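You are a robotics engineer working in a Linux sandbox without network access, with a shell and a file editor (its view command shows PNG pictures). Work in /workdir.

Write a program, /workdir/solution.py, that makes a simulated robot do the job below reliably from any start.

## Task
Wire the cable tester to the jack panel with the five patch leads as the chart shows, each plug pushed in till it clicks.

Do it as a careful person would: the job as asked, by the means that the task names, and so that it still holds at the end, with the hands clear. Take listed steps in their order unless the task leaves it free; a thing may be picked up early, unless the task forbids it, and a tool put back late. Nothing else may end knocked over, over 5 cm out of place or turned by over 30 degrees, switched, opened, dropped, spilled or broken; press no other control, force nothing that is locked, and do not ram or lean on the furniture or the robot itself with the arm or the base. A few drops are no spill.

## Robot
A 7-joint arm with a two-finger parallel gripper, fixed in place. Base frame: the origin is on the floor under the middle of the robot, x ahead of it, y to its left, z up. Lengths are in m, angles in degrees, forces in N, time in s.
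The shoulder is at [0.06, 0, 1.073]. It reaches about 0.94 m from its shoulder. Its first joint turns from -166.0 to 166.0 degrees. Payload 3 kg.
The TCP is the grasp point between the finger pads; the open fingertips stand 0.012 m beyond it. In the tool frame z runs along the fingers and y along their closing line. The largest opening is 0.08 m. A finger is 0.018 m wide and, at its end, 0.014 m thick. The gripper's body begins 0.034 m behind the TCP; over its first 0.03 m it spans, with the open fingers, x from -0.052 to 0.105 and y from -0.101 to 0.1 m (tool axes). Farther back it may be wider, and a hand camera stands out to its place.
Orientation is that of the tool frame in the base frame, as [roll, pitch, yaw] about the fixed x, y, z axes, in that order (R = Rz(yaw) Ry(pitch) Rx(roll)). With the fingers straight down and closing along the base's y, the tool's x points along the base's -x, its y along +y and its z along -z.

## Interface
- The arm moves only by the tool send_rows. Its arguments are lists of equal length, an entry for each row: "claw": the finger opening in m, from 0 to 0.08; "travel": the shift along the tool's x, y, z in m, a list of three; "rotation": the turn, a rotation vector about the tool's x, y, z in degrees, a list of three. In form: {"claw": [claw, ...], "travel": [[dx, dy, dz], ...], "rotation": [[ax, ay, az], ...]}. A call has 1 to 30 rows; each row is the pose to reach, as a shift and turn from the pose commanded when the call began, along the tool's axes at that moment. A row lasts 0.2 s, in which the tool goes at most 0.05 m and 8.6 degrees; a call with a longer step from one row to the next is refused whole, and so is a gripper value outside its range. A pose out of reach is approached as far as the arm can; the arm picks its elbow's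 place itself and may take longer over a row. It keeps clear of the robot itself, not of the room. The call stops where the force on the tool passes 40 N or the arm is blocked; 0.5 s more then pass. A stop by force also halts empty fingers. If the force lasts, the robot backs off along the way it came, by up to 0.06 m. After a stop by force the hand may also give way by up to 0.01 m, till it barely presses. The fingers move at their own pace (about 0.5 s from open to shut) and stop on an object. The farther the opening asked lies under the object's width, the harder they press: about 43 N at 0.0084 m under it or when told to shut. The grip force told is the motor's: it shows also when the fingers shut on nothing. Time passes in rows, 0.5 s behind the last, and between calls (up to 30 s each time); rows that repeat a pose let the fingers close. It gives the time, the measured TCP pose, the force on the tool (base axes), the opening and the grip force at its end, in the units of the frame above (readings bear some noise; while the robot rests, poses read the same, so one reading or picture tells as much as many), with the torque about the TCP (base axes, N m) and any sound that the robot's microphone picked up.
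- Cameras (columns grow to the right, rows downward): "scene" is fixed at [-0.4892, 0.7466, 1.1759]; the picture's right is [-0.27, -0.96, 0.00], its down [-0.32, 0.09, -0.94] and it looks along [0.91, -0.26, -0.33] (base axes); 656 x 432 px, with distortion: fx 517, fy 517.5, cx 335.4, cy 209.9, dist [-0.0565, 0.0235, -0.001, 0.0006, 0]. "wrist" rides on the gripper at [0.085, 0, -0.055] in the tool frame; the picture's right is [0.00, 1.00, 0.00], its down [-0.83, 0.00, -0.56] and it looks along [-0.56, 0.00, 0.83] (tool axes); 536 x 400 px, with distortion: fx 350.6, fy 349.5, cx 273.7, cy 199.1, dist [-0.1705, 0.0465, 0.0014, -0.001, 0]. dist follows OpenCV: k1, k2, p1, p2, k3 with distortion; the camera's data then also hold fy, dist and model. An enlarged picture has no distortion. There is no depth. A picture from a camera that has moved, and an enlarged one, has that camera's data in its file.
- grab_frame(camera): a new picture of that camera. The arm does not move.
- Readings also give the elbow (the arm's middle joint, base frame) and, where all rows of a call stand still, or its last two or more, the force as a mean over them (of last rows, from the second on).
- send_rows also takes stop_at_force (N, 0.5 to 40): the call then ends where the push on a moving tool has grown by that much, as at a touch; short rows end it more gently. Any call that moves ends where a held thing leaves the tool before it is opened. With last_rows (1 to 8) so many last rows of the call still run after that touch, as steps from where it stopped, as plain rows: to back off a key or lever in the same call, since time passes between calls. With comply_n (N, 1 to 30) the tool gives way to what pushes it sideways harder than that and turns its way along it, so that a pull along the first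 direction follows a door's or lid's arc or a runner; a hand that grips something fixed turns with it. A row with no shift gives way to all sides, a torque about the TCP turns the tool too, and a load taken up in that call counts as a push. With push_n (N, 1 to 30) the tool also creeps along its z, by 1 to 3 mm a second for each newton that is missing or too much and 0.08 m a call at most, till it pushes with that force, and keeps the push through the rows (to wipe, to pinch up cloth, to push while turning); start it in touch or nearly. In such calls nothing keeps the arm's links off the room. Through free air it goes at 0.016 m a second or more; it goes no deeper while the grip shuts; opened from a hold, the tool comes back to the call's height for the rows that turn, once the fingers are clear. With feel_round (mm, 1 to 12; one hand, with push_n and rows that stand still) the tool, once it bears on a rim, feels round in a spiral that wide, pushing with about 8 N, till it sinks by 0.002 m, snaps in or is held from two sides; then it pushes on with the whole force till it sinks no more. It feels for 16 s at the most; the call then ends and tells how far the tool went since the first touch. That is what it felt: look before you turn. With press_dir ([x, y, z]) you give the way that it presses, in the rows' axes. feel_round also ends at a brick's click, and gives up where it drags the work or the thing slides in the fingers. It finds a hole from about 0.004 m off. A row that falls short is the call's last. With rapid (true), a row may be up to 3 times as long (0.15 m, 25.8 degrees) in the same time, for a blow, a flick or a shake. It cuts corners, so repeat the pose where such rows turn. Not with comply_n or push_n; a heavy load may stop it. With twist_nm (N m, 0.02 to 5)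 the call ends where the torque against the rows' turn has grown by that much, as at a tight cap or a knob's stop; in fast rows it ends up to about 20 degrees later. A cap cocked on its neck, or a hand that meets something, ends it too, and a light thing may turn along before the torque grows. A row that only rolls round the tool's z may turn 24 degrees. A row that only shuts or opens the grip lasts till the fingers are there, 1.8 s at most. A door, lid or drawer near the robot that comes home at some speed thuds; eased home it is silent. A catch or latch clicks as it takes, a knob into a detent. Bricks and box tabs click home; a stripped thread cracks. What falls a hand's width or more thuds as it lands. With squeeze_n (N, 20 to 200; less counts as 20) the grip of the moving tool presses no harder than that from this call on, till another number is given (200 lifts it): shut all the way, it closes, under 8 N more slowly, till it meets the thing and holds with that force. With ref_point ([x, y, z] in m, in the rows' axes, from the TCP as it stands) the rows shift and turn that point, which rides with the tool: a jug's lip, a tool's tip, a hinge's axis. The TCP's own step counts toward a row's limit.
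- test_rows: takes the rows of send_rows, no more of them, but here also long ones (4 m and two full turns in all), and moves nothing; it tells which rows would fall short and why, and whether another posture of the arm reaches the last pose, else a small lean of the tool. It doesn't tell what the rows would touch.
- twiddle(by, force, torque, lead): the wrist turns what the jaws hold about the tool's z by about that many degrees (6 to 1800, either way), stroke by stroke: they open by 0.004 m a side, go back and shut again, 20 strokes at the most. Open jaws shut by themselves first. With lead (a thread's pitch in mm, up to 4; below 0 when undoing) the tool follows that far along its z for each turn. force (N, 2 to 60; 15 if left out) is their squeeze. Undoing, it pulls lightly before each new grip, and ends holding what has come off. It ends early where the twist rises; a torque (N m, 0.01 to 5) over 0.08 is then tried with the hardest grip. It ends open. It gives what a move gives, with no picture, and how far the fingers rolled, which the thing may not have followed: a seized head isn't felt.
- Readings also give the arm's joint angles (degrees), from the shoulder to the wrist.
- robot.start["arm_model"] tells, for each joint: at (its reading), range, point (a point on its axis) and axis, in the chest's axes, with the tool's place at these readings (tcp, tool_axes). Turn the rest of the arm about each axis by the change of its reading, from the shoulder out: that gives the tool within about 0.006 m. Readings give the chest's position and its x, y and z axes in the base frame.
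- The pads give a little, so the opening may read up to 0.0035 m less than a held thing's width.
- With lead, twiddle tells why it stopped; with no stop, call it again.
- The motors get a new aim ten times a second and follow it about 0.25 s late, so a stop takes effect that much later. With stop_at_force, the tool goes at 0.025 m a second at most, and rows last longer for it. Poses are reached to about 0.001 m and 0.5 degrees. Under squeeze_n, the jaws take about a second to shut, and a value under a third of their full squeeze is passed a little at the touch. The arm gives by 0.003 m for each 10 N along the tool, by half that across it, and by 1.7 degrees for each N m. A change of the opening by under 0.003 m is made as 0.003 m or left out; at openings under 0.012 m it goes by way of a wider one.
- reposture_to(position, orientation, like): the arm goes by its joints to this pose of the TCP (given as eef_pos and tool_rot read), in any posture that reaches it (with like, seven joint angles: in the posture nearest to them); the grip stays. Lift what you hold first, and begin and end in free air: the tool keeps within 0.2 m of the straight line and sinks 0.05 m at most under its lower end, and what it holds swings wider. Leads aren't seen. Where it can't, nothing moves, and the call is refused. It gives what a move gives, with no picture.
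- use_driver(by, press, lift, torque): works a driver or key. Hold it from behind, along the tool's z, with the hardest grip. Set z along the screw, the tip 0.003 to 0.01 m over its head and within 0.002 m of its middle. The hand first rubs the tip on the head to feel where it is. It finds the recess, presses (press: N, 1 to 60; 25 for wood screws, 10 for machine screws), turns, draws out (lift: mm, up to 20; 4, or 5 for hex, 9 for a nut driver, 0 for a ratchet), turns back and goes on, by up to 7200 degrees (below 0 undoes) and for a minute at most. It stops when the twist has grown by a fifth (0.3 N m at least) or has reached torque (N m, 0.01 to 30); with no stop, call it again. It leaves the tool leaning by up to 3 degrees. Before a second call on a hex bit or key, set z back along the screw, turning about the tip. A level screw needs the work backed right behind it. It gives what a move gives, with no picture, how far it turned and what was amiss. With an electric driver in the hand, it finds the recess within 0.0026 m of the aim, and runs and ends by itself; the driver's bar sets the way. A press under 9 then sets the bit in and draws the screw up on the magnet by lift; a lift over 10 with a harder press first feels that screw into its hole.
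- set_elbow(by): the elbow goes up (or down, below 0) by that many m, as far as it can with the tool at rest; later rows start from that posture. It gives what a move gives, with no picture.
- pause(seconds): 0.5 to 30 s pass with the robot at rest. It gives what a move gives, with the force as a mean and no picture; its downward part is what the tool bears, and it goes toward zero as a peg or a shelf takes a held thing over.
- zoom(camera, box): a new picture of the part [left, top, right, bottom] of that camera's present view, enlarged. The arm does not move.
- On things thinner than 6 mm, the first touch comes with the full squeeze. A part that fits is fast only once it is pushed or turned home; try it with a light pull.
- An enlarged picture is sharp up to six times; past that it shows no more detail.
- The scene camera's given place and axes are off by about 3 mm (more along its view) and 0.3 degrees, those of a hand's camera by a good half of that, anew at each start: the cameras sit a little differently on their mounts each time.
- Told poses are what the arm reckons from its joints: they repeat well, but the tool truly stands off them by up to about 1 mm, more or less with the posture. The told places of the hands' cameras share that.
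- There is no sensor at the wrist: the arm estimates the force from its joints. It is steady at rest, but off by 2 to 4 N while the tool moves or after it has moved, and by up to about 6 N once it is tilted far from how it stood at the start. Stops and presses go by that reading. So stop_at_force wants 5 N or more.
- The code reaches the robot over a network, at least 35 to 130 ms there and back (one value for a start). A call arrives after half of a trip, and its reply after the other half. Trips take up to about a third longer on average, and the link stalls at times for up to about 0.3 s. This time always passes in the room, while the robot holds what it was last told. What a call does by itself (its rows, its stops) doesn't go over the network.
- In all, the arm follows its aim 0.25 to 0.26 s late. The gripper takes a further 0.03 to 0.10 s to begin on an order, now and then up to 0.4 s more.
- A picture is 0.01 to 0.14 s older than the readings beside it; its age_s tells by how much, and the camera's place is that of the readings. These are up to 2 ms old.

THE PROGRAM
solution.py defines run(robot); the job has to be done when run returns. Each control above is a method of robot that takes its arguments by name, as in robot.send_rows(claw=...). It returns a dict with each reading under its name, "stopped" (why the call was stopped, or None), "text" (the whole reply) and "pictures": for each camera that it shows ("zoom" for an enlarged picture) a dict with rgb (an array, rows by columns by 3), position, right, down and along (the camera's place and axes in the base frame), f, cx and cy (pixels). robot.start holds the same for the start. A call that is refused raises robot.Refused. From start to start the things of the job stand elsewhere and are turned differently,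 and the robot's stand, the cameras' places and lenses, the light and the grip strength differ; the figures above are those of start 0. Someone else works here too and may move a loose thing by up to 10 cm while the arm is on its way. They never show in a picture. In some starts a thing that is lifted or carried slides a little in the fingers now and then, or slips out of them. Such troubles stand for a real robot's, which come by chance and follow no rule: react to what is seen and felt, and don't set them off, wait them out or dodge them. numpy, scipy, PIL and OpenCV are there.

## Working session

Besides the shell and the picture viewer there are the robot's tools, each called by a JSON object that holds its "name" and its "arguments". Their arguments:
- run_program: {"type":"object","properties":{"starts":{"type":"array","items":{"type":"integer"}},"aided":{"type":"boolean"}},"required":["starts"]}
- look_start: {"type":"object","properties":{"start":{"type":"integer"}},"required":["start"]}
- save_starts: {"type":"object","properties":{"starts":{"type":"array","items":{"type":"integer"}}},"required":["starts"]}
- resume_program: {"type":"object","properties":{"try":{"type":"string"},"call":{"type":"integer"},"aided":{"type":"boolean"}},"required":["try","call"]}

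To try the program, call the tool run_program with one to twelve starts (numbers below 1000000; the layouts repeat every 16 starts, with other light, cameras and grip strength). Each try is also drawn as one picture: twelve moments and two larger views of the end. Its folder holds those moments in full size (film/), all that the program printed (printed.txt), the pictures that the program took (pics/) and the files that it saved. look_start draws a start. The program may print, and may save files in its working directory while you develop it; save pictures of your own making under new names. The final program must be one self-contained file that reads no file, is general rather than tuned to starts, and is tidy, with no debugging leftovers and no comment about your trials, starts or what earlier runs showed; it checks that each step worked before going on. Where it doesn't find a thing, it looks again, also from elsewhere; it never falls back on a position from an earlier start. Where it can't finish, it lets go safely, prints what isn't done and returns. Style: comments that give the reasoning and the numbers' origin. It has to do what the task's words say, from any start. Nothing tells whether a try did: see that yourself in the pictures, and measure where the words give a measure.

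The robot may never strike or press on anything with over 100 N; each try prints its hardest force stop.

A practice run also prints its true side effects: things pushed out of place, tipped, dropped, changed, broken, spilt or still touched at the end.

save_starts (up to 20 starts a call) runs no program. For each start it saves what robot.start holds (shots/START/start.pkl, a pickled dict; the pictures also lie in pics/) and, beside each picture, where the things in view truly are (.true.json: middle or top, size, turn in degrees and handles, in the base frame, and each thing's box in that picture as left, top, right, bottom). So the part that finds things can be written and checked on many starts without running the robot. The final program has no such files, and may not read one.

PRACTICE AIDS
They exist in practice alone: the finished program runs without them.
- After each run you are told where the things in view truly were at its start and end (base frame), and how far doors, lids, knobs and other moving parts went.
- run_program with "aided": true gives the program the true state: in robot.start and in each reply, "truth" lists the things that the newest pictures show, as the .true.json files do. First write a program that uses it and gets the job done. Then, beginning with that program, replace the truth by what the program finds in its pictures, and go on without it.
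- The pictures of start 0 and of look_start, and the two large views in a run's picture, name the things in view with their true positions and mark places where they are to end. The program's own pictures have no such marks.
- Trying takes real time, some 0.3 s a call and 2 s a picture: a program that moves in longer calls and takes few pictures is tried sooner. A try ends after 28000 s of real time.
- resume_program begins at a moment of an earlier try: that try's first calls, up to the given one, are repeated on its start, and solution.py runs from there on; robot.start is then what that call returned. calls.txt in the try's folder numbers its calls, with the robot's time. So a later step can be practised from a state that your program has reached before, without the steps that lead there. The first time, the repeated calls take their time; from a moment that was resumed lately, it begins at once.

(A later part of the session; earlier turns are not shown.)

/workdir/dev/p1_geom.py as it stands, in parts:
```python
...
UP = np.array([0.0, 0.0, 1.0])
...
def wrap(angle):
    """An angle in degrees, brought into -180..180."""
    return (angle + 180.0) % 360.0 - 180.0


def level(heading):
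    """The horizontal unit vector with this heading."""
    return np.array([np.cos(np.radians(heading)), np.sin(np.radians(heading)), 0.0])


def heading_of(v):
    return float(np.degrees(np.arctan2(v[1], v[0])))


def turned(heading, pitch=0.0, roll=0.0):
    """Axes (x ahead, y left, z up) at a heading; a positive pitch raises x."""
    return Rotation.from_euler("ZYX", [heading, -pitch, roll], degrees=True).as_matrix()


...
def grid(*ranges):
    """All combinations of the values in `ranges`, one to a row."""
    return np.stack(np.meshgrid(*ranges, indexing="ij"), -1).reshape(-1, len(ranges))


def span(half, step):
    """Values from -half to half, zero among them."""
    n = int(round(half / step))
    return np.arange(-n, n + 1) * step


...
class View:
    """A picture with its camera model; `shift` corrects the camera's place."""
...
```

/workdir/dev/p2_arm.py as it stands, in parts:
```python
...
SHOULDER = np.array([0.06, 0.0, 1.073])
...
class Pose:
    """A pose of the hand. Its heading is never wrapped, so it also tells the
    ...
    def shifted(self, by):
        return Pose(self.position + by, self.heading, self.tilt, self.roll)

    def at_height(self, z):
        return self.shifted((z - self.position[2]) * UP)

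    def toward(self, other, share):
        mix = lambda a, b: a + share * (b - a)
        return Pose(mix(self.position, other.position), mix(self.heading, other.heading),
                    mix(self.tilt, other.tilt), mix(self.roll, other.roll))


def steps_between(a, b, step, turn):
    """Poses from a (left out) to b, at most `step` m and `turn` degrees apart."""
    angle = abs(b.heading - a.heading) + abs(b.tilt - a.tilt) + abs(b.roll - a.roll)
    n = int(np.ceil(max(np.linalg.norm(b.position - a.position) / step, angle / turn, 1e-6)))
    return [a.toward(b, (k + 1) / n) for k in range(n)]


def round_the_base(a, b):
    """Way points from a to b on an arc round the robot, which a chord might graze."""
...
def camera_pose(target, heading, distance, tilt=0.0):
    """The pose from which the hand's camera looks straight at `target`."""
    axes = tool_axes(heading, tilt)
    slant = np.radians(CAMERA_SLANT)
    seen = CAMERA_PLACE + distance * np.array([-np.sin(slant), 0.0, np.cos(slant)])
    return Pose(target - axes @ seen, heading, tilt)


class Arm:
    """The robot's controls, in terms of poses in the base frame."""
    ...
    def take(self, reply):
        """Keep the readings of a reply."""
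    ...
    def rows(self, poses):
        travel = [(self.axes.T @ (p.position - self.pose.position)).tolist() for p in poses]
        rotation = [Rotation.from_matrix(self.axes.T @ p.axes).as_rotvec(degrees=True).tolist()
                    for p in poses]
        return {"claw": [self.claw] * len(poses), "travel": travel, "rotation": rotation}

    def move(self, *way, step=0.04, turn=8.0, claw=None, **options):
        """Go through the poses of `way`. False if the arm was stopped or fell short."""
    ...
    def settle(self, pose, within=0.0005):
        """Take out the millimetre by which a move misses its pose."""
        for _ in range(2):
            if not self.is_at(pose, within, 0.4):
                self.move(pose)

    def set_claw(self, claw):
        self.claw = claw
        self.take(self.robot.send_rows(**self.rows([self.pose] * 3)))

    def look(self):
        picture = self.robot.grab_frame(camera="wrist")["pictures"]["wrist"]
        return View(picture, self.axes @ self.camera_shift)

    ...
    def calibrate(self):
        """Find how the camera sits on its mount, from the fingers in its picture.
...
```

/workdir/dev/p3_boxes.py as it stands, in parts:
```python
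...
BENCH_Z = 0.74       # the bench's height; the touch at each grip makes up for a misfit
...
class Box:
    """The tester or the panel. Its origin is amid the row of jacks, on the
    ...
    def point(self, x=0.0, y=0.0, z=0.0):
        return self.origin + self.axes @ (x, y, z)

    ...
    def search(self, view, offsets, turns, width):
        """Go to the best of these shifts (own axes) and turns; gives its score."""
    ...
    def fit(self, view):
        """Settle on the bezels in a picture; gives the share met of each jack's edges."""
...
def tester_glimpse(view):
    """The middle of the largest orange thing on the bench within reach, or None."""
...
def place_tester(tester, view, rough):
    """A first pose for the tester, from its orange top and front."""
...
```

```bash
cd /workdir && cat dev/p2_arm.py
```

```text
# ----------------------------------------------------------------- the arm

SHOULDER = np.array([0.06, 0.0, 1.073])
CAMERA_PLACE = np.array([0.085, 0.0, -0.055])  # tool axes, from the robot's data
CAMERA_SLANT = 34.3                            # degrees between its view and the fingers
OPEN = 0.08


class Trouble(Exception):
    """A step did not work out; the message says which."""


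class Pose:
    """A pose of the hand. Its heading is never wrapped, so it also tells the
    way round that the wrist has to turn."""

    def __init__(self, position, heading, tilt=0.0, roll=0.0):
        self.position = np.array(position, float)
        self.heading, self.tilt, self.roll = float(heading), float(tilt), float(roll)

    @property
    def axes(self):
        return tool_axes(self.heading, self.tilt, self.roll)

    @property
    def twist(self):
        """The heading against the arm's own; the last joint follows this."""
        return self.heading - heading_of(self.position - SHOULDER)

    def shifted(self, by):
        return Pose(self.position + by, self.heading, self.tilt, self.roll)

    def at_height(self, z):
        return self.shifted((z - self.position[2]) * UP)

    def toward(self, other, share):
        mix = lambda a, b: a + share * (b - a)
        return Pose(mix(self.position, other.position), mix(self.heading, other.heading),
                    mix(self.tilt, other.tilt), mix(self.roll, other.roll))


def steps_between(a, b, step, turn):
    """Poses from a (left out) to b, at most `step` m and `turn` degrees apart."""
    angle = abs(b.heading - a.heading) + abs(b.tilt - a.tilt) + abs(b.roll - a.roll)
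    n = int(np.ceil(max(np.linalg.norm(b.position - a.position) / step, angle / turn, 1e-6)))
    return [a.toward(b, (k + 1) / n) for k in range(n)]


def round_the_base(a, b):
    """Way points from a to b on an arc round the robot, which a chord might graze."""
    polar = lambda p: np.array([np.hypot(*(p - SHOULDER)[:2]), heading_of(p - SHOULDER)])
    first, last = polar(a.position), polar(b.position)
    n = int(abs(last[1] - first[1]) // 15) + 1
    way = [a.toward(b, (k + 1) / n) for k in range(n)]
    for pose, (radius, bearing) in zip(way, along(first, last, n + 1)[1:]):
        pose.position[:2] = (SHOULDER + radius * level(bearing))[:2]
    return way


def camera_pose(target, heading, distance, tilt=0.0):
    """The pose from which the hand's camera looks straight at `target`."""
    axes = tool_axes(heading, tilt)
    slant = np.radians(CAMERA_SLANT)
    seen = CAMERA_PLACE + distance * np.array([-np.sin(slant), 0.0, np.cos(slant)])
    return Pose(target - axes @ seen, heading, tilt)


class Arm:
    """The robot's controls, in terms of poses in the base frame."""

    def __init__(self, robot):
        self.robot = robot
        self.pose = None
        self.camera_shift = np.zeros(3)  # tool axes
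        self.take(robot.start)
        self.claw = min(self.width, OPEN)

    def take(self, reply):
        """Keep the readings of a reply."""
        self.reply = reply
        self.axes = Rotation.from_euler("xyz", reply["tool_rot"], degrees=True).as_matrix()
        self.force = np.array(reply["wrist_force"], float)
        self.width = float(reply["width"])
        position = np.array(reply["eef_pos"], float)
        heading, roll, dip = Rotation.from_matrix(
            self.axes @ np.diag([-1.0, 1.0, -1.0])).as_euler("ZXY", degrees=True)
        # The last joint says how many turns the heading holds.
        rough = heading_of(position - SHOULDER) - reply["joint angles"][6]
        self.pose = Pose(position, rough + wrap(heading - rough), -dip, roll)

    def rows(self, poses):
        travel = [(self.axes.T @ (p.position - self.pose.position)).tolist() for p in poses]
        rotation = [Rotation.from_matrix(self.axes.T @ p.axes).as_rotvec(degrees=True).tolist()
                    for p in poses]
        return {"claw": [self.claw] * len(poses), "travel": travel, "rotation": rotation}

    def move(self, *way, step=0.04, turn=8.0, claw=None, **options):
        """Go through the poses of `way`. False if the arm was stopped or fell short."""
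        if claw is not None:
            self.claw = claw
        poses = []
        for a, b in zip((self.pose,) + way, way):
            poses += steps_between(a, b, step, turn)
        while poses:
            # A rotation vector ends at half a turn, so a call stays well under that.
            n = sum(1 for _ in itertools.takewhile(
                lambda p: abs(p.heading - self.pose.heading) < 150, poses[:28]))
            part, poses = poses[:n], poses[n:]
            part = steps_between(self.pose, part[0], 0.048, 8.4) + part[1:]
            self.take(self.robot.send_rows(**self.rows(part), **options))
            if self.reply["stopped"] or not self.is_at(part[-1], 0.006, 3.0):
                return False
        return True

    def is_at(self, pose, distance, angle):
        off = Rotation.from_matrix(self.axes.T @ pose.axes).magnitude()
        return (np.linalg.norm(pose.position - self.pose.position) < distance
                and np.degrees(off) < angle)

    def settle(self, pose, within=0.0005):
        """Take out the millimetre by which a move misses its pose."""
        for _ in range(2):
            if not self.is_at(pose, within, 0.4):
                self.move(pose)

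    def set_claw(self, claw):
        self.claw = claw
        self.take(self.robot.send_rows(**self.rows([self.pose] * 3)))

    def look(self):
        picture = self.robot.grab_frame(camera="wrist")["pictures"]["wrist"]
        return View(picture, self.axes @ self.camera_shift)

    def enlarge(self, box):
        picture = self.robot.zoom(camera="wrist", box=[int(v) for v in box])["pictures"]["zoom"]
        return View(picture, self.axes @ self.camera_shift)

    def calibrate(self):
        """Find how the camera sits on its mount, from the fingers in its picture.

        Each black pad meets its grey finger in two straight edges that show
        against any background (their places were measured in pictures).
        """
        edges = []
        for side in (-1, 1):
            back, top = side * (self.width / 2 + 0.00944), side * (self.width / 2 + 0.008)
            edges += [((0.0087, back, -0.0026), (0.0087, back, 0.0094), (0, side, 0)),
                      ((0.0047, top, -0.0046), (-0.0063, top, -0.0046), (0, side, 0))]
        outline, view = Outline(edges, 0.0005), self.look()
        offsets = grid(*[span(0.006, 0.00075)] * 3)
        scores = edge_scores(view, outline, self.pose.position + offsets @ self.axes.T,
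                             self.axes, 2.0)
        offset, met = fit_outline(view, outline,
                                  lambda q: (self.pose.position + self.axes @ q, self.axes),
                                  offsets[scores.argmax()], [0.003] * 3, (4, 2, 2))
        if met.mean() < 0.85:
            return False
        self.camera_shift -= offset
        return True
```

```bash
cd /workdir && cat dev/p3_boxes.py dev/e5.py; cat dev/mont.py; ls dev runs
```

```text
# ---------------------------------------------------- tester and jack panel

BENCH_Z = 0.74       # the bench's height; the touch at each grip makes up for a misfit
JACK_HEIGHT = 0.044  # of the jacks' middles over the bench
JACK_PITCH = 0.036
LABEL_RISE = 0.026   # from a jack's middle up to the middle of its letter or digit


class Box:
    """The tester or the panel. Its origin is amid the row of jacks, on the
    front of their bezels; x goes into the box and y to the left. The sizes
    were measured in rectified pictures."""

    def __init__(self, name, jacks, half_width, depth, top):
        self.name, self.half_width, self.depth, self.top = name, half_width, depth, top
        self.offsets = (np.arange(jacks)[::-1] - (jacks - 1) / 2) * JACK_PITCH
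        self.origin, self.heading = None, None
        edges = []
        for y in self.offsets:
            # A bezel is a bright ring, 21.1 x 19.7 mm outside and 15.9 x 14.6 inside.
            for a, b, bright in ((0.01055, 0.00985, -1), (0.00793, 0.00728, 1)):
                for k in (-1, 1):
                    edges += [((0, y + k * a, -0.8 * b), (0, y + k * a, 0.8 * b), (0, k * bright, 0)),
                              ((0, y - 0.8 * a, k * b), (0, y + 0.8 * a, k * b), (0, 0, k * bright))]
        self.bezels = Outline(edges, 0.003)

    @property
    def axes(self):
        return turned(self.heading)

    def point(self, x=0.0, y=0.0, z=0.0):
        return self.origin + self.axes @ (x, y, z)

    def local(self, points):
        return (points - self.origin) @ self.axes

    def jack(self, index):
        return self.point(y=self.offsets[index])

    def search(self, view, offsets, turns, width):
        """Go to the best of these shifts (own axes) and turns; gives its score."""
        origins = self.origin + offsets @ self.axes.T
        scores = np.array([edge_scores(view, self.bezels, origins, turned(self.heading + t), width)
                           for t in turns])
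        t, k = np.unravel_index(scores.argmax(), scores.shape)
        self.origin, self.heading = origins[k], self.heading + turns[t]
        return scores.max()

    def fit(self, view):
        """Settle on the bezels in a picture; gives the share met of each jack's edges."""
        self.search(view, grid(span(0.004, 0.001), span(0.003, 0.001), span(0.003, 0.001)),
                    span(2, 1), 1.0)
        found, met = fit_outline(view, self.bezels, lambda q: (q[:3], turned(q[3])),
                                 np.r_[self.origin, self.heading], [0.003] * 3 + [2.0], (2, 1.5, 1.5))
        self.origin, self.heading = found[:3], found[3]
        return met.reshape(len(self.offsets), -1).mean(1)


def orange_in(view):
    hue, saturation, value = cv2.split(cv2.cvtColor(view.colour / 255, cv2.COLOR_RGB2HSV))
    return (hue > 10) & (hue < 37) & (saturation > 0.6) & (value > 0.2)


def tester_glimpse(view):
    """The middle of the largest orange thing on the bench within reach, or None."""
    mask = cv2.morphologyEx(orange_in(view).astype(np.uint8), cv2.MORPH_OPEN, np.ones((5, 5)))
    count, _, stats, middles = cv2.connectedComponentsWithStats(mask)
    for k in 1 + np.argsort(-stats[1:, cv2.CC_STAT_AREA]):
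        if stats[k, cv2.CC_STAT_AREA] > 300 and view.ray(middles[k])[2] < 0:
            place = view.at_height(middles[k], BENCH_Z + 0.07)
            if np.hypot(*(place - SHOULDER)[:2]) < 0.95:
                return place
    return None


def place_tester(tester, view, rough):
    """A first pose for the tester, from its orange top and front."""
    w, d, top = tester.half_width, tester.depth, tester.top
    orange = np.vstack([grid([0.008, d - 0.008], span(w - 0.008, 0.023), [top]),
                        grid([0.0], span(w - 0.008, 0.023), [-0.035])])
    other = np.vstack([grid([d + 0.008], span(w, 0.025), [top]),
                       grid([0.03, 0.06, 0.09], [-w - 0.012, w + 0.012], [top]),
                       grid([0.0], span(w - 0.01, 0.0225), [-0.008, 0.026, -JACK_HEIGHT - 0.01])])
    layer = cv2.GaussianBlur(orange_in(view).astype(np.float32), (0, 0), 2.5)
    facing = heading_of(rough - SHOULDER)
    best = -np.inf
    for heading in facing + span(75, 3):
        axes = turned(heading)
        origins = (rough * (1, 1, 0) + grid(span(0.06, 0.005), span(0.06, 0.005), [0.0])
                   + (BENCH_Z + JACK_HEIGHT) * UP - axes[:, 0] * d / 2)
        shown = lambda points: view.sample(
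            layer, view.project(origins[:, None] + points @ axes.T)).mean(1)
        scores = shown(orange) - shown(other)
        if scores.max() > best:
            best, tester.origin, tester.heading = scores.max(), origins[scores.argmax()], heading
    return best


import pickle
def keep(n,arm,v,**k):
    pickle.dump(dict(rgb=v.rgb,position=v.origin,right=v.axes[0],down=v.axes[1],along=v.axes[2],f=v.focal[0],fy=v.focal[1],cx=v.centre[0],cy=v.centre[1],dist=v.dist,tcp=arm.pose.position,axes=arm.axes,**k),open(n+'.pkl','wb'))
def pull_in(p,lo=0.33,hi=0.72):
    d=(p.position-SHOULDER)*(1,1,0);r=np.linalg.norm(d)
    return p.shifted(d/r*(np.clip(r,lo,hi)-r))
def run(robot):
    arm=Arm(robot)
    c=arm.calibrate()
    rough=tester_glimpse(View(robot.start['pictures']['scene']))
    def go(p):
        ok=arm.move(*round_the_base(arm.pose,p))
        if not ok: print('SHORT',arm.reply['text'].split('\n')[-5:-3],arm.reply['joint angles'])
    go(pull_in(camera_pose(rough,heading_of(rough-SHOULDER),0.38)))
    v=arm.look();keep('L1',arm,v)
    T=Box('tester',5,0.101,0.10,0.062);P=Box('panel',6,0.113,0.05,0.049)
    s0=place_tester(T,v,tester_glimpse(v))
    s1=T.search(v,grid(span(0.01,0.002),span(0.012,0.0015),[0]),span(5,1),1.0)
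    m=T.fit(v)
    go(pull_in(camera_pose(T.point(y=-0.2),T.heading,0.36)))
    v=arm.look();keep('L2',arm,v)
    P.origin,P.heading=T.point(y=-0.3),T.heading
    s2=P.search(v,grid(span(0.03,0.002),span(0.09,0.0015),[0]),span(6,2),1.0)
    m2=P.fit(v)
    go(pull_in(camera_pose(T.point(0.28,-0.12,0.09),T.heading,0.42,20)))
    v=arm.look();keep('L5',arm,v)
    mm=[]
    for n,B in (('L3',T),('L4',P)):
        p=Pose(B.point(-0.085,0,0.085),B.heading,15)
        go(p.at_height(0.97));arm.move(p) or print('short',n)
        v=arm.look();mm.append(B.fit(v));keep(n,arm,v,origin=B.origin,heading=B.heading)
        arm.move(p.at_height(0.97))
    for n,y in (('O0',0.3),('O1',-0.1),('O2',-0.5)):
        q=T.point(-0.04,y,-0.04)
        go(pull_in(camera_pose(q,heading_of(q-SHOULDER),0.42,-5)))
        r=robot.grab_frame(camera='wrist');keep(n,arm,View(r['pictures']['wrist'],arm.axes@arm.camera_shift),truth=r['truth'])
    print(c,np.round([s0,s1,s2,m.min(),m2.min(),mm[0].min(),mm[1].min()],2),np.round(T.origin,4),round(T.heading,2),np.round(T.local(P.origin),4),round(P.heading-T.heading,2),'face dist',round((T.origin-SHOULDER)@level(T.heading),3),'lat',round(T.local(SHOULDER)[1],3))
import sys,pickle,numpy as np
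from PIL import Image
def load(f):
    if f.endswith('.pkl'): return Image.fromarray(pickle.load(open(f,'rb'))['pic']['rgb'])
    return Image.open(f).convert('RGB')
out=sys.argv[1]; cols=int(sys.argv[2]); ims=[load(f) for f in sys.argv[3:]]
w=max(i.width for i in ims); h=max(i.height for i in ims)
M=Image.new('RGB',(w*cols,h*((len(ims)+cols-1)//cols)))
for k,i in enumerate(ims): M.paste(i,((k%cols)*w,(k//cols)*h))
M.save(out); print(M.size,[i.size for i in ims])
dev:
base.py
e1.py
e2.py
e3.py
e4.py
e5.py
mont.py
p1_geom.py
p2_arm.py
p3_boxes.py
t_face.py
t_fing.py
t_fing2.py
tri.py

runs:
002_start1
003_start2
004_start2
005_start2
006_start2
007_start2
009_start0
009_start8
010_start1
010_start18
010_start20
010_start22
010_start3
010_start5
010_start7
011_start10
011_start12
011_start13
011_start25
011_start27
011_start30
011_start31
```

```bash
cd /workdir && cat > dev/mont.py <<'EOF'
import sys,pickle,numpy as np
from PIL import Image
def load(f):
    if f.endswith('.pkl'):
        d=pickle.load(open(f,'rb'))
        return Image.fromarray(d['pic']['rgb'] if 'pic' in d else d['rgb'])
    return Image.open(f).convert('RGB')
out=sys.argv[1]; cols=int(sys.argv[2]); ims=[load(f) for f in sys.argv[3:]]
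w=max(i.width for i in ims); h=max(i.height for i in ims)
M=Image.new('RGB',(w*cols,h*((len(ims)+cols-1)//cols)))
for k,i in enumerate(ims): M.paste(i,((k%cols)*w,(k//cols)*h))
M.save(out); print(M.size)
EOF
python dev/mont.py pics/a.png 3 runs/009_start0/{O0,O1,O2}.pkl runs/010_start1/{O0,O1,O2}.pkl runs/010_start3/{O0,O1,O2}.pkl; python dev/mont.py pics/b.png 4 runs/009*/L5.pkl runs/01*/L5.pkl
```

```text
(1608, 1200)
(2144, 1600)
```

View /workdir/pics/a.png

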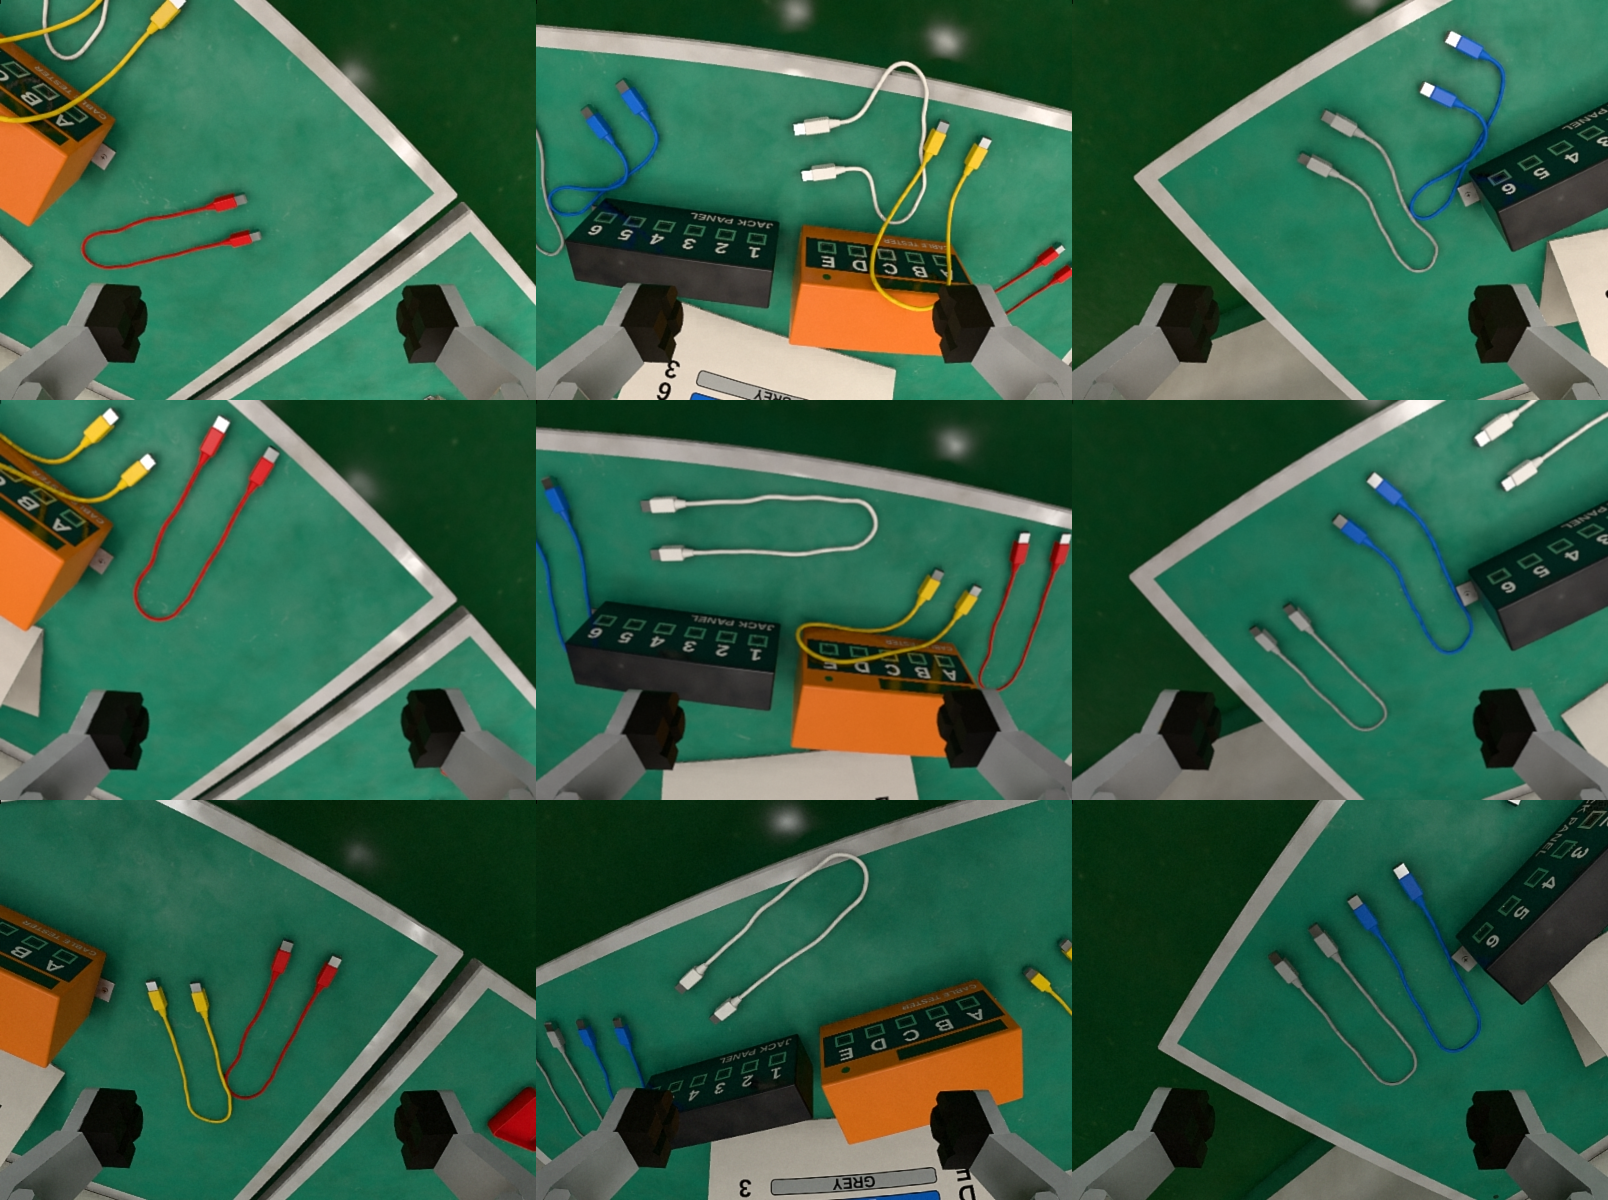

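View /workdir/pics/b.png

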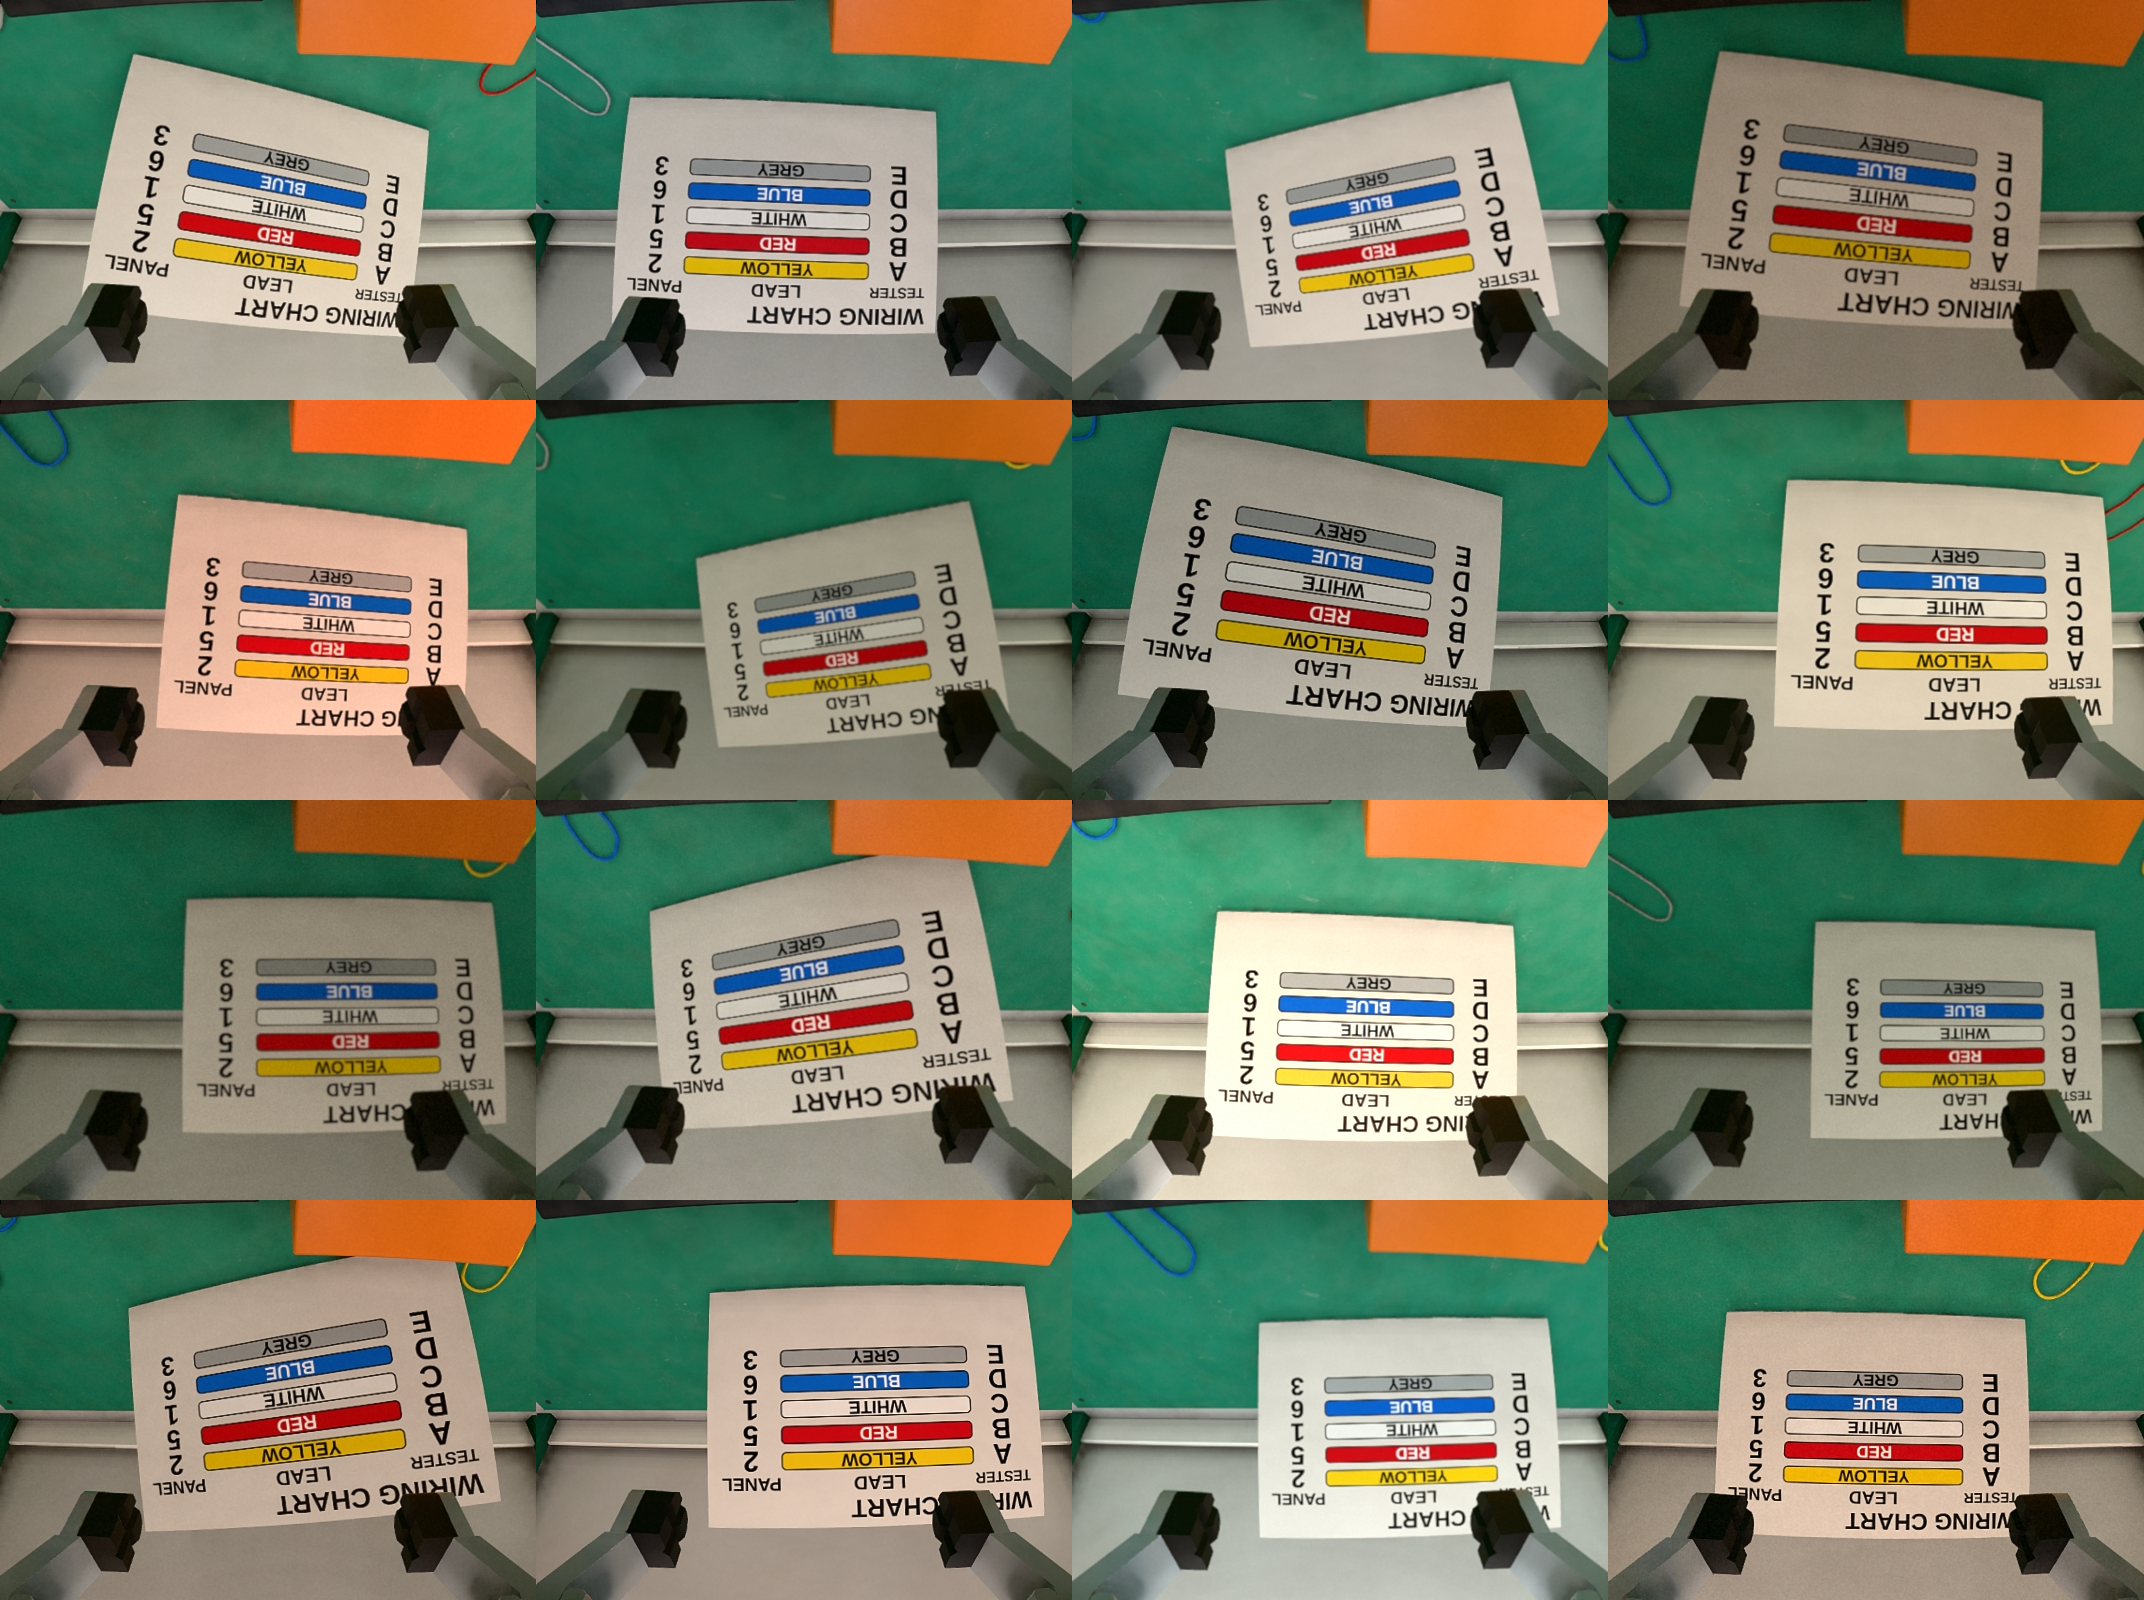

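```bash
cd /workdir && cat dev/p1_geom.py dev/p2_arm.py dev/p3_boxes.py > dev/lib.py && cat > dev/t_lay.py <<'EOF'
import sys,pickle,glob;sys.path.insert(0,'dev')
from lib import *
runs=sorted(glob.glob('runs/009*')+glob.glob('runs/01[01]*'),key=lambda r:int(r.split('start')[1])%16)
first=True
for r in runs:
    d=pickle.load(open(r+'/L3.pkl','rb'));T=Box('t',5,.1,.1,.06);T.origin,T.heading=d['origin'],d['heading']
    tr={}
    for o in ('L5','O0','O1','O2'):
        for t in pickle.load(open(r+f'/{o}.pkl','rb')).get('truth',[]): tr[t['name']]=t
    if first: print([ (k,v) for k,v in tr.items()][:3], list(tr)); first=False
EOF
python dev/t_lay.py
```

```text
[('red patch lead', {'name': 'red patch lead', 'centre': [0.281, 0.787, 0.743], 'corners': [[0.17, 0.789, 0.746], [0.184, 0.735, 0.746], [0.37, 0.786, 0.742], [0.362, 0.824, 0.742]], 'top_z': 0.747}), ('red patch plug', {'name': 'red patch plug', 'centre': [0.148, 0.784, 0.746], 'size': [0.014, 0.013, 0.051], 'yaw': 104.0, 'tilt': 90, 'foot_top_z': [0.74, 0.753]}), ('yellow patch lead', {'name': 'yellow patch lead', 'centre': [0.3, 0.542, 0.796], 'corners': [[0.214, 0.528, 0.746], [0.247, 0.484, 0.747], [0.359, 0.523, 0.837], [0.294, 0.585, 0.827]], 'top_z': 0.867})] ['red patch lead', 'red patch plug', 'yellow patch lead', 'yellow patch plug', 'white patch lead', 'white patch plug', 'blue patch lead', 'blue patch plug', 'grey patch lead', 'grey patch plug']
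```

```bash
cd /workdir
cat > dev/p4_plan.py <<'EOF'


# ------------------------------------------------------ plugs and the hand

# A plug's own axes start amid its body; x runs toward the nose. Sizes were
# measured in close pictures.
BODY = np.array([0.013, 0.007, 0.0065])  # half length, half width, half height
NOSE_END, BOOT_END = 0.0265, -0.0245
GRIP_AT = np.array([-0.007, 0.0, 0.0095])  # the TCP; leaves the body's front free
TWIST_RANGE = (-112.0, 205.0)  # the last joint's range, less a margin


class Plug:
    def __init__(self, colour, middle, heading, pitch=0.0):
        self.colour, self.middle = colour, np.array(middle, float)
        self.heading, self.pitch = float(heading), float(pitch)

    @property
    def axes(self):
        return turned(self.heading, self.pitch)


class Grip:
    """A way to hold a plug by its sides. The hand leans toward the cord, with
    its camera over the cord (facing 0) or over the nose (facing 180)."""

    def __init__(self, facing, lean):
        self.facing, self.lean = facing, lean

    def pose(self, middle, heading, pitch=0.0):
        tilt = self.lean + pitch
        return Pose(middle + turned(heading, pitch) @ GRIP_AT, heading + self.facing,
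                    -tilt if self.facing else tilt)


def block(low, high, step=0.012):
    """Points that fill a block."""
    return grid(*[np.linspace(a, b, int(np.ceil((b - a) / step)) + 1) for a, b in zip(low, high)])


# The hand above its fingers, in tool axes: body, the block at its back, camera
# with stalk, and the wrist's flange.
HAND = np.vstack([block((-0.022, -0.103, -0.05), (0.022, 0.103, -0.034)),
                  block((-0.031, -0.103, -0.11), (0.031, 0.103, -0.055), 0.02),
                  block((-0.052, -0.018, -0.082), (-0.028, 0.018, -0.0445)),
                  block((0.03, -0.012, -0.1), (0.073, 0.012, -0.075)),
                  grid([0.073], span(0.024, 0.012), [-0.0625]),
                  grid([0.095], span(0.024, 0.012), [-0.0485]),
                  grid([0.108], span(0.024, 0.012), [-0.0685]),
                  block((-0.06, -0.06, -0.22), (0.06, 0.06, -0.115), 0.03)])


def finger_points(claw):
    one = np.vstack([block((-0.009, claw / 2, -0.005), (0.009, claw / 2 + 0.0145, 0.0125), 0.006),
                     block((-0.011, claw / 2, -0.034), (0.011, claw / 2 + 0.026, -0.016))])
    return np.vstack([one, one * (1, -1, 1)])


def gap_to(points, origin, axes, low, high):
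    """The least distance from the points to a block with its own axes."""
    local = (points - origin) @ axes
    return np.linalg.norm(np.maximum(np.maximum(low - local, local - high), 0), axis=1).min()


def room_for(pose, claw, blocks):
    """How near the hand would come to the blocks; the bench counts for all but the fingers."""
    hand = pose.position + HAND @ pose.axes.T
    fingers = pose.position + finger_points(claw) @ pose.axes.T
    return min([hand[:, 2].min() - BENCH_Z]
               + [gap_to(np.vstack([hand, fingers]), *b) for b in blocks])
EOF
cat > dev/e6.py <<'EOF'


import pickle
LOG=[]
def keep(n,arm,v,**k):
    pickle.dump(dict(rgb=v.rgb,position=v.origin,right=v.axes[0],down=v.axes[1],along=v.axes[2],f=v.focal[0],fy=v.focal[1],cx=v.centre[0],cy=v.centre[1],dist=v.dist,tcp=arm.pose.position,axes=arm.axes,width=arm.width,**k),open(n+'.pkl','wb'))
def pull_in(p,lo=0.33,hi=0.72):
    d=(p.position-SHOULDER)*(1,1,0);r=np.linalg.norm(d)
    return p.shifted(d/r*(np.clip(r,lo,hi)-r))
CHART={'white':(2,0),'yellow':(0,1),'red':(1,4),'blue':(3,5),'grey':(4,2)}
def run(robot):
    arm=Arm(robot)
    arm.calibrate()
    rough=tester_glimpse(View(robot.start['pictures']['scene']))
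    def go(p):
        ok=arm.move(*round_the_base(arm.pose,p))
        if not ok: print('SHORT',arm.reply['stopped'],arm.reply['joint angles'])
    go(pull_in(camera_pose(rough,heading_of(rough-SHOULDER),0.38)))
    v=arm.look()
    T=Box('tester',5,0.101,0.10,0.062);P=Box('panel',6,0.113,0.05,0.049)
    place_tester(T,v,tester_glimpse(v))
    T.search(v,grid(span(0.01,0.002),span(0.012,0.0015),[0]),span(5,1),1.0)
    T.fit(v)
    P.origin,P.heading=T.point(y=-0.244),T.heading
    for B in (T,P):
        p=Pose(B.point(-0.085,0,0.085),B.heading,15)
        go(p.at_height(0.97));arm.move(p)
        B.fit(arm.look())
        arm.move(p.at_height(0.97))
    blocks=[(B.origin,B.axes,np.array([0,-B.half_width,-0.05]),np.array([B.depth,B.half_width,B.top])) for B in (T,P)]
    count=[0]
    def shot(tag):
        r=robot.grab_frame(camera='wrist');count[0]+=1
        keep(f'{count[0]:02d}_{tag}',arm,View(r['pictures']['wrist'],arm.axes@arm.camera_shift),truth=r['truth'],T=(T.origin,T.heading),P=(P.origin,P.heading))
        return r['truth']
    def plugs_of(truth,colour):
        out=[]
        for t in truth:
            if t['name']==colour+' patch plug':
                h=t['yaw']+90
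                p=Plug(colour,np.array(t['centre'])-0.001*level(h),h,0);p.t=t;out.append(p)
        return out
    def survey(colour,y,tag):
        q=T.point(-0.06,y,-0.04)
        if arm.pose.position[2]<0.9: arm.move(arm.pose.at_height(0.93))
        go(pull_in(camera_pose(q,heading_of(q-SHOULDER),0.42,-5)))
        return plugs_of(shot(tag),colour)
    def say(p): return f"{np.round(T.local(p.middle)*1000).astype(int)} h{wrap(p.heading-T.heading):.0f} tilt{p.t['tilt']} z{p.t['foot_top_z']}"
    def reach(poses):
        way=[]
        for a,b in zip([arm.pose]+poses,poses): way+=steps_between(a,b,1.0,80)
        return 'every row is in reach' in robot.test_rows(**arm.rows(way))['text']
    def pick(pose):
        arm.move(arm.pose.at_height(max(0.92,arm.pose.position[2])))
        arm.claw=0.03
        go(pose.at_height(0.90))
        arm.move(pose.shifted(0.04*UP));shot('hover')
        arm.move(pose.shifted(0.005*UP),stop_at_force=10)
        arm.move(pose.shifted(-0.006*UP),step=0.002,stop_at_force=6)
        z=arm.pose.position[2]
        arm.move(pose.at_height(z+0.002))
        arm.set_claw(0.0)
        print('  touch',round(z,4),'w',arm.width)
    def carry(way):
        if not arm.move(*way,step=0.025,turn=6): print('  carry stop',arm.reply['stopped'],arm.reply['joint angles'])
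    def do(plug,turn,box,index):
        jack=box.jack(index)
        h0=box.heading-turn
        for g in (Grip(0,25),Grip(180,25),Grip(0,20),Grip(180,20)):
            a=g.pose(plug.middle,h0);b=g.pose(jack-(NOSE_END+0.004)*level(box.heading),box.heading)
            if not all(TWIST_RANGE[0]<p.twist<TWIST_RANGE[1]+25 for p in (a,b)): continue
            if room_for(a,0.03,blocks)<0.006: print('  no room',g.facing);continue
            if not reach([a.at_height(0.9),a]): print('  no reach',g.facing,round(a.twist));continue
            break
        else:
            print('  NO GRIP');return None
        print('  grip',g.facing,g.lean,'turn',round(turn))
        pick(a);held=arm.pose
        rise=held.position[2]-a.position[2]
        pre=b.shifted(-0.012*level(box.heading)+rise*UP)
        Z=0.835
        loc=T.local(held.position)
        mid=held.toward(pre,0.5);m=T.local(mid.position);m[0]=min(m[0],-0.09);mid.position=T.point(*m)
        carry([held.at_height(Z),mid.at_height(Z),pre.shifted(-0.02*level(box.heading)).at_height(Z),pre])
        t=shot('pre')
        ps=plugs_of(t,plug.colour)
        want=jack-(NOSE_END+0.016)*level(box.heading)
        if ps:
            q=min(ps,key=lambda p:np.linalg.norm(p.middle-want));print('  in hand',np.round(box.axes.T@(q.middle-want)*1000,1),q.t['tilt'],'w',arm.width)
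        arm.move(b.shifted(rise*UP));arm.settle(b.shifted(rise*UP))
        r=robot.send_rows(**arm.rows([arm.pose]*3),push_n=25,feel_round=4,press_dir=(arm.axes.T@level(box.heading)).tolist())
        arm.take(r)
        print('  ins','snap' in r['text'],np.round(box.axes.T@(arm.pose.position-jack)*1000,1),(r['stopped'] or '')[-40:])
        arm.set_claw(0.024)
        arm.move(arm.pose.shifted(-0.03*arm.axes[:,2]),arm.pose.shifted(-0.03*arm.axes[:,2]).at_height(0.92))
        return True
    for colour,y in (('white',-0.05),('yellow',0.18),('blue',-0.4),('grey',-0.45),('red',0.25)):
        ps=survey(colour,y,colour)
        print(colour,[say(p) for p in ps])
        if len(ps)!=2: continue
        side=1 if colour in('white','yellow','red') else -1
        h=ps[0].heading
        ps.sort(key=lambda p:-side*(p.middle@level(h+90)))
        turn_of=lambda p,c: c+wrap(T.heading-p.heading-c)
        jobs=[(T,CHART[colour][0]),(P,CHART[colour][1])][::side]
        if not do(ps[0],turn_of(ps[0],side*130),*jobs[0]): continue
        yy=T.local(jobs[0][0].jack(jobs[0][1]))[1]
        qs=survey(colour,(y+yy)/2,colour+'1')
        print(' then',[say(p) for p in qs])
        qs=[p for p in qs if np.linalg.norm(p.middle-jobs[0][0].jack(jobs[0][1]))>0.025]
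        if len(qs)!=1: continue
        do(qs[0],turn_of(qs[0],side*80),*jobs[1])
    survey('red',-0.12,'end')
EOF
cat dev/p1_geom.py dev/p2_arm.py dev/p3_boxes.py dev/p4_plan.py dev/e6.py > solution.py
```

```text
(no output)
```

{"name": "run_program", "arguments": {"starts": [3], "aided": true}}

```text
start 3: the program ran to its end; ended at 89 s after 64 calls; force stops 0; side effects: none; picture: runs/012_start3/film.png
truly, at the start (base frame, m): red patch lead middle [0.245, 0.556, 0.743]; red patch plug middle [0.186, 0.438, 0.746], turned 144.0 degrees; red patch plug middle [0.141, 0.47, 0.746], turned 139.0 degrees; yellow patch lead middle [0.343, 0.578, 0.744]; yellow patch plug middle [0.344, 0.442, 0.746], turned 172.0 degrees; yellow patch plug middle [0.294, 0.459, 0.746], turned 171.0 degrees; white patch lead middle [0.416, 0.141, 0.743]; white patch plug middle [0.547, 0.111, 0.746], turned -115.0 degrees; white patch plug middle [0.523, 0.061, 0.746], turned -115.0 degrees; blue patch lead middle [0.774, 0.028, 0.743]; blue patch plug middle [0.67, -0.052, 0.746], turned 119.0 degrees; blue patch plug middle [0.643, -0.003, 0.746], turned 119.0 degrees; grey patch lead middle [0.824, -0.06, 0.743]; grey patch plug middle [0.722, -0.147, 0.746], turned 118.0 degrees; grey patch plug middle [0.696, -0.097, 0.746], turned 118.0 degrees; wiring chart middle [0.733, 0.387, 0.873], turned -59.0 degrees
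truly, at the end (base frame, m): red patch lead middle [0.25, 0.362, 0.753]; red patch plug middle [0.417, 0.315, 0.785], turned -45.0 degrees; red patch plug middle [0.046, 0.426, 0.746], turned 72.0 degrees; yellow patch lead middle [0.342, 0.577, 0.743]; yellow patch plug middle [0.344, 0.442, 0.746], turned 172.0 degrees; yellow patch plug middle [0.293, 0.457, 0.746], turned 172.0 degrees; white patch lead middle [0.416, 0.141, 0.743]; white patch plug middle [0.547, 0.111, 0.746], turned -115.0 degrees; white patch plug middle [0.523, 0.061, 0.746], turned -115.0 degrees; blue patch lead middle [0.769, 0.016, 0.743]; blue patch plug middle [0.657, -0.066, 0.746], turned 119.0 degrees; blue patch plug middle [0.642, -0.003, 0.746], turned 119.0 degrees; grey patch lead middle [0.497, 0.005, 0.682]; grey patch plug middle [0.602, 0.13, 0.785], turned -45.0 degrees; wiring chart middle [0.733, 0.387, 0.873], turned -59.0 degrees
white ['[ -62 -199  -37] h-69 tilt90 z[0.74, 0.753]', '[-114 -218  -37] h-69 tilt90 z[0.74, 0.753]']
  no room 0
  no room 180
  no room 0
  no room 180
  NO GRIP
yellow ['[ 25 179 -37] h-142 tilt90 z[0.74, 0.753]', '[  1 226 -37] h-143 tilt90 z[0.74, 0.753]']
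  no room 180
  no room 180
  NO GRIP
blue ['[ -87 -403  -37] h165 tilt90 z[0.74, 0.753]', '[ -72 -349  -37] h165 tilt90 z[0.74, 0.753]']
  no room 0
  no room 0
  NO GRIP
grey ['[-116 -507  -37] h164 tilt90 z[0.74, 0.753]', '[-100 -454  -37] h164 tilt90 z[0.74, 0.753]']
  grip 0 25 turn -164
  touch 0.7553 w 0.0137
  in hand [0.9 0.7 0.1] 90 w 0.0137
  ins True [-20.2  -0.8  12.4] e commanded pose is now the measured one
 then ['[-193 -233 -307] h101 tilt2 z[0.45, 0.502]', '[ -10 -225    2] h1 tilt89 z[0.778, 0.793]']
  no room 0
  no room 0
  NO GRIP
red ['[-90 286 -37] h-170 tilt90 z[0.74, 0.753]', '[-100  340  -37] h-175 tilt90 z[0.74, 0.753]']
  grip 180 25 turn 170
  touch 0.7553 w 0.0137
  in hand [1.1 1.5 1.5] 90 w 0.0137
  ins True [-19.6   0.2  13. ] e commanded pose is now the measured one
SHORT None [117.9, 21.7, -76.1, 127.3, -164.1, -32.6, 30.7]
 then ['[-13  36   2] h1 tilt89 z[0.778, 0.793]', '[-199  374  -37] h118 tilt90 z[0.74, 0.753]']
  no reach 180 -109
  no reach 180 -109
  NO GRIP
SHORT None [120.5, 21.6, -79.0, 128.1, -163.9, -32.6, 33.2]
```

```bash
cd /workdir && ls runs/012_start3 && cd runs/012_start3 && python ../../dev/mont.py ../../pics/a.png 3 [01]*.pkl
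```

```text
01_white.pkl
02_yellow.pkl
03_blue.pkl
04_grey.pkl
05_hover.pkl
06_pre.pkl
07_grey1.pkl
08_red.pkl
09_hover.pkl
10_pre.pkl
11_red1.pkl
12_end.pkl
calls.txt
film
film.png
pics
printed.txt
solution.py
(1608, 1600)
```

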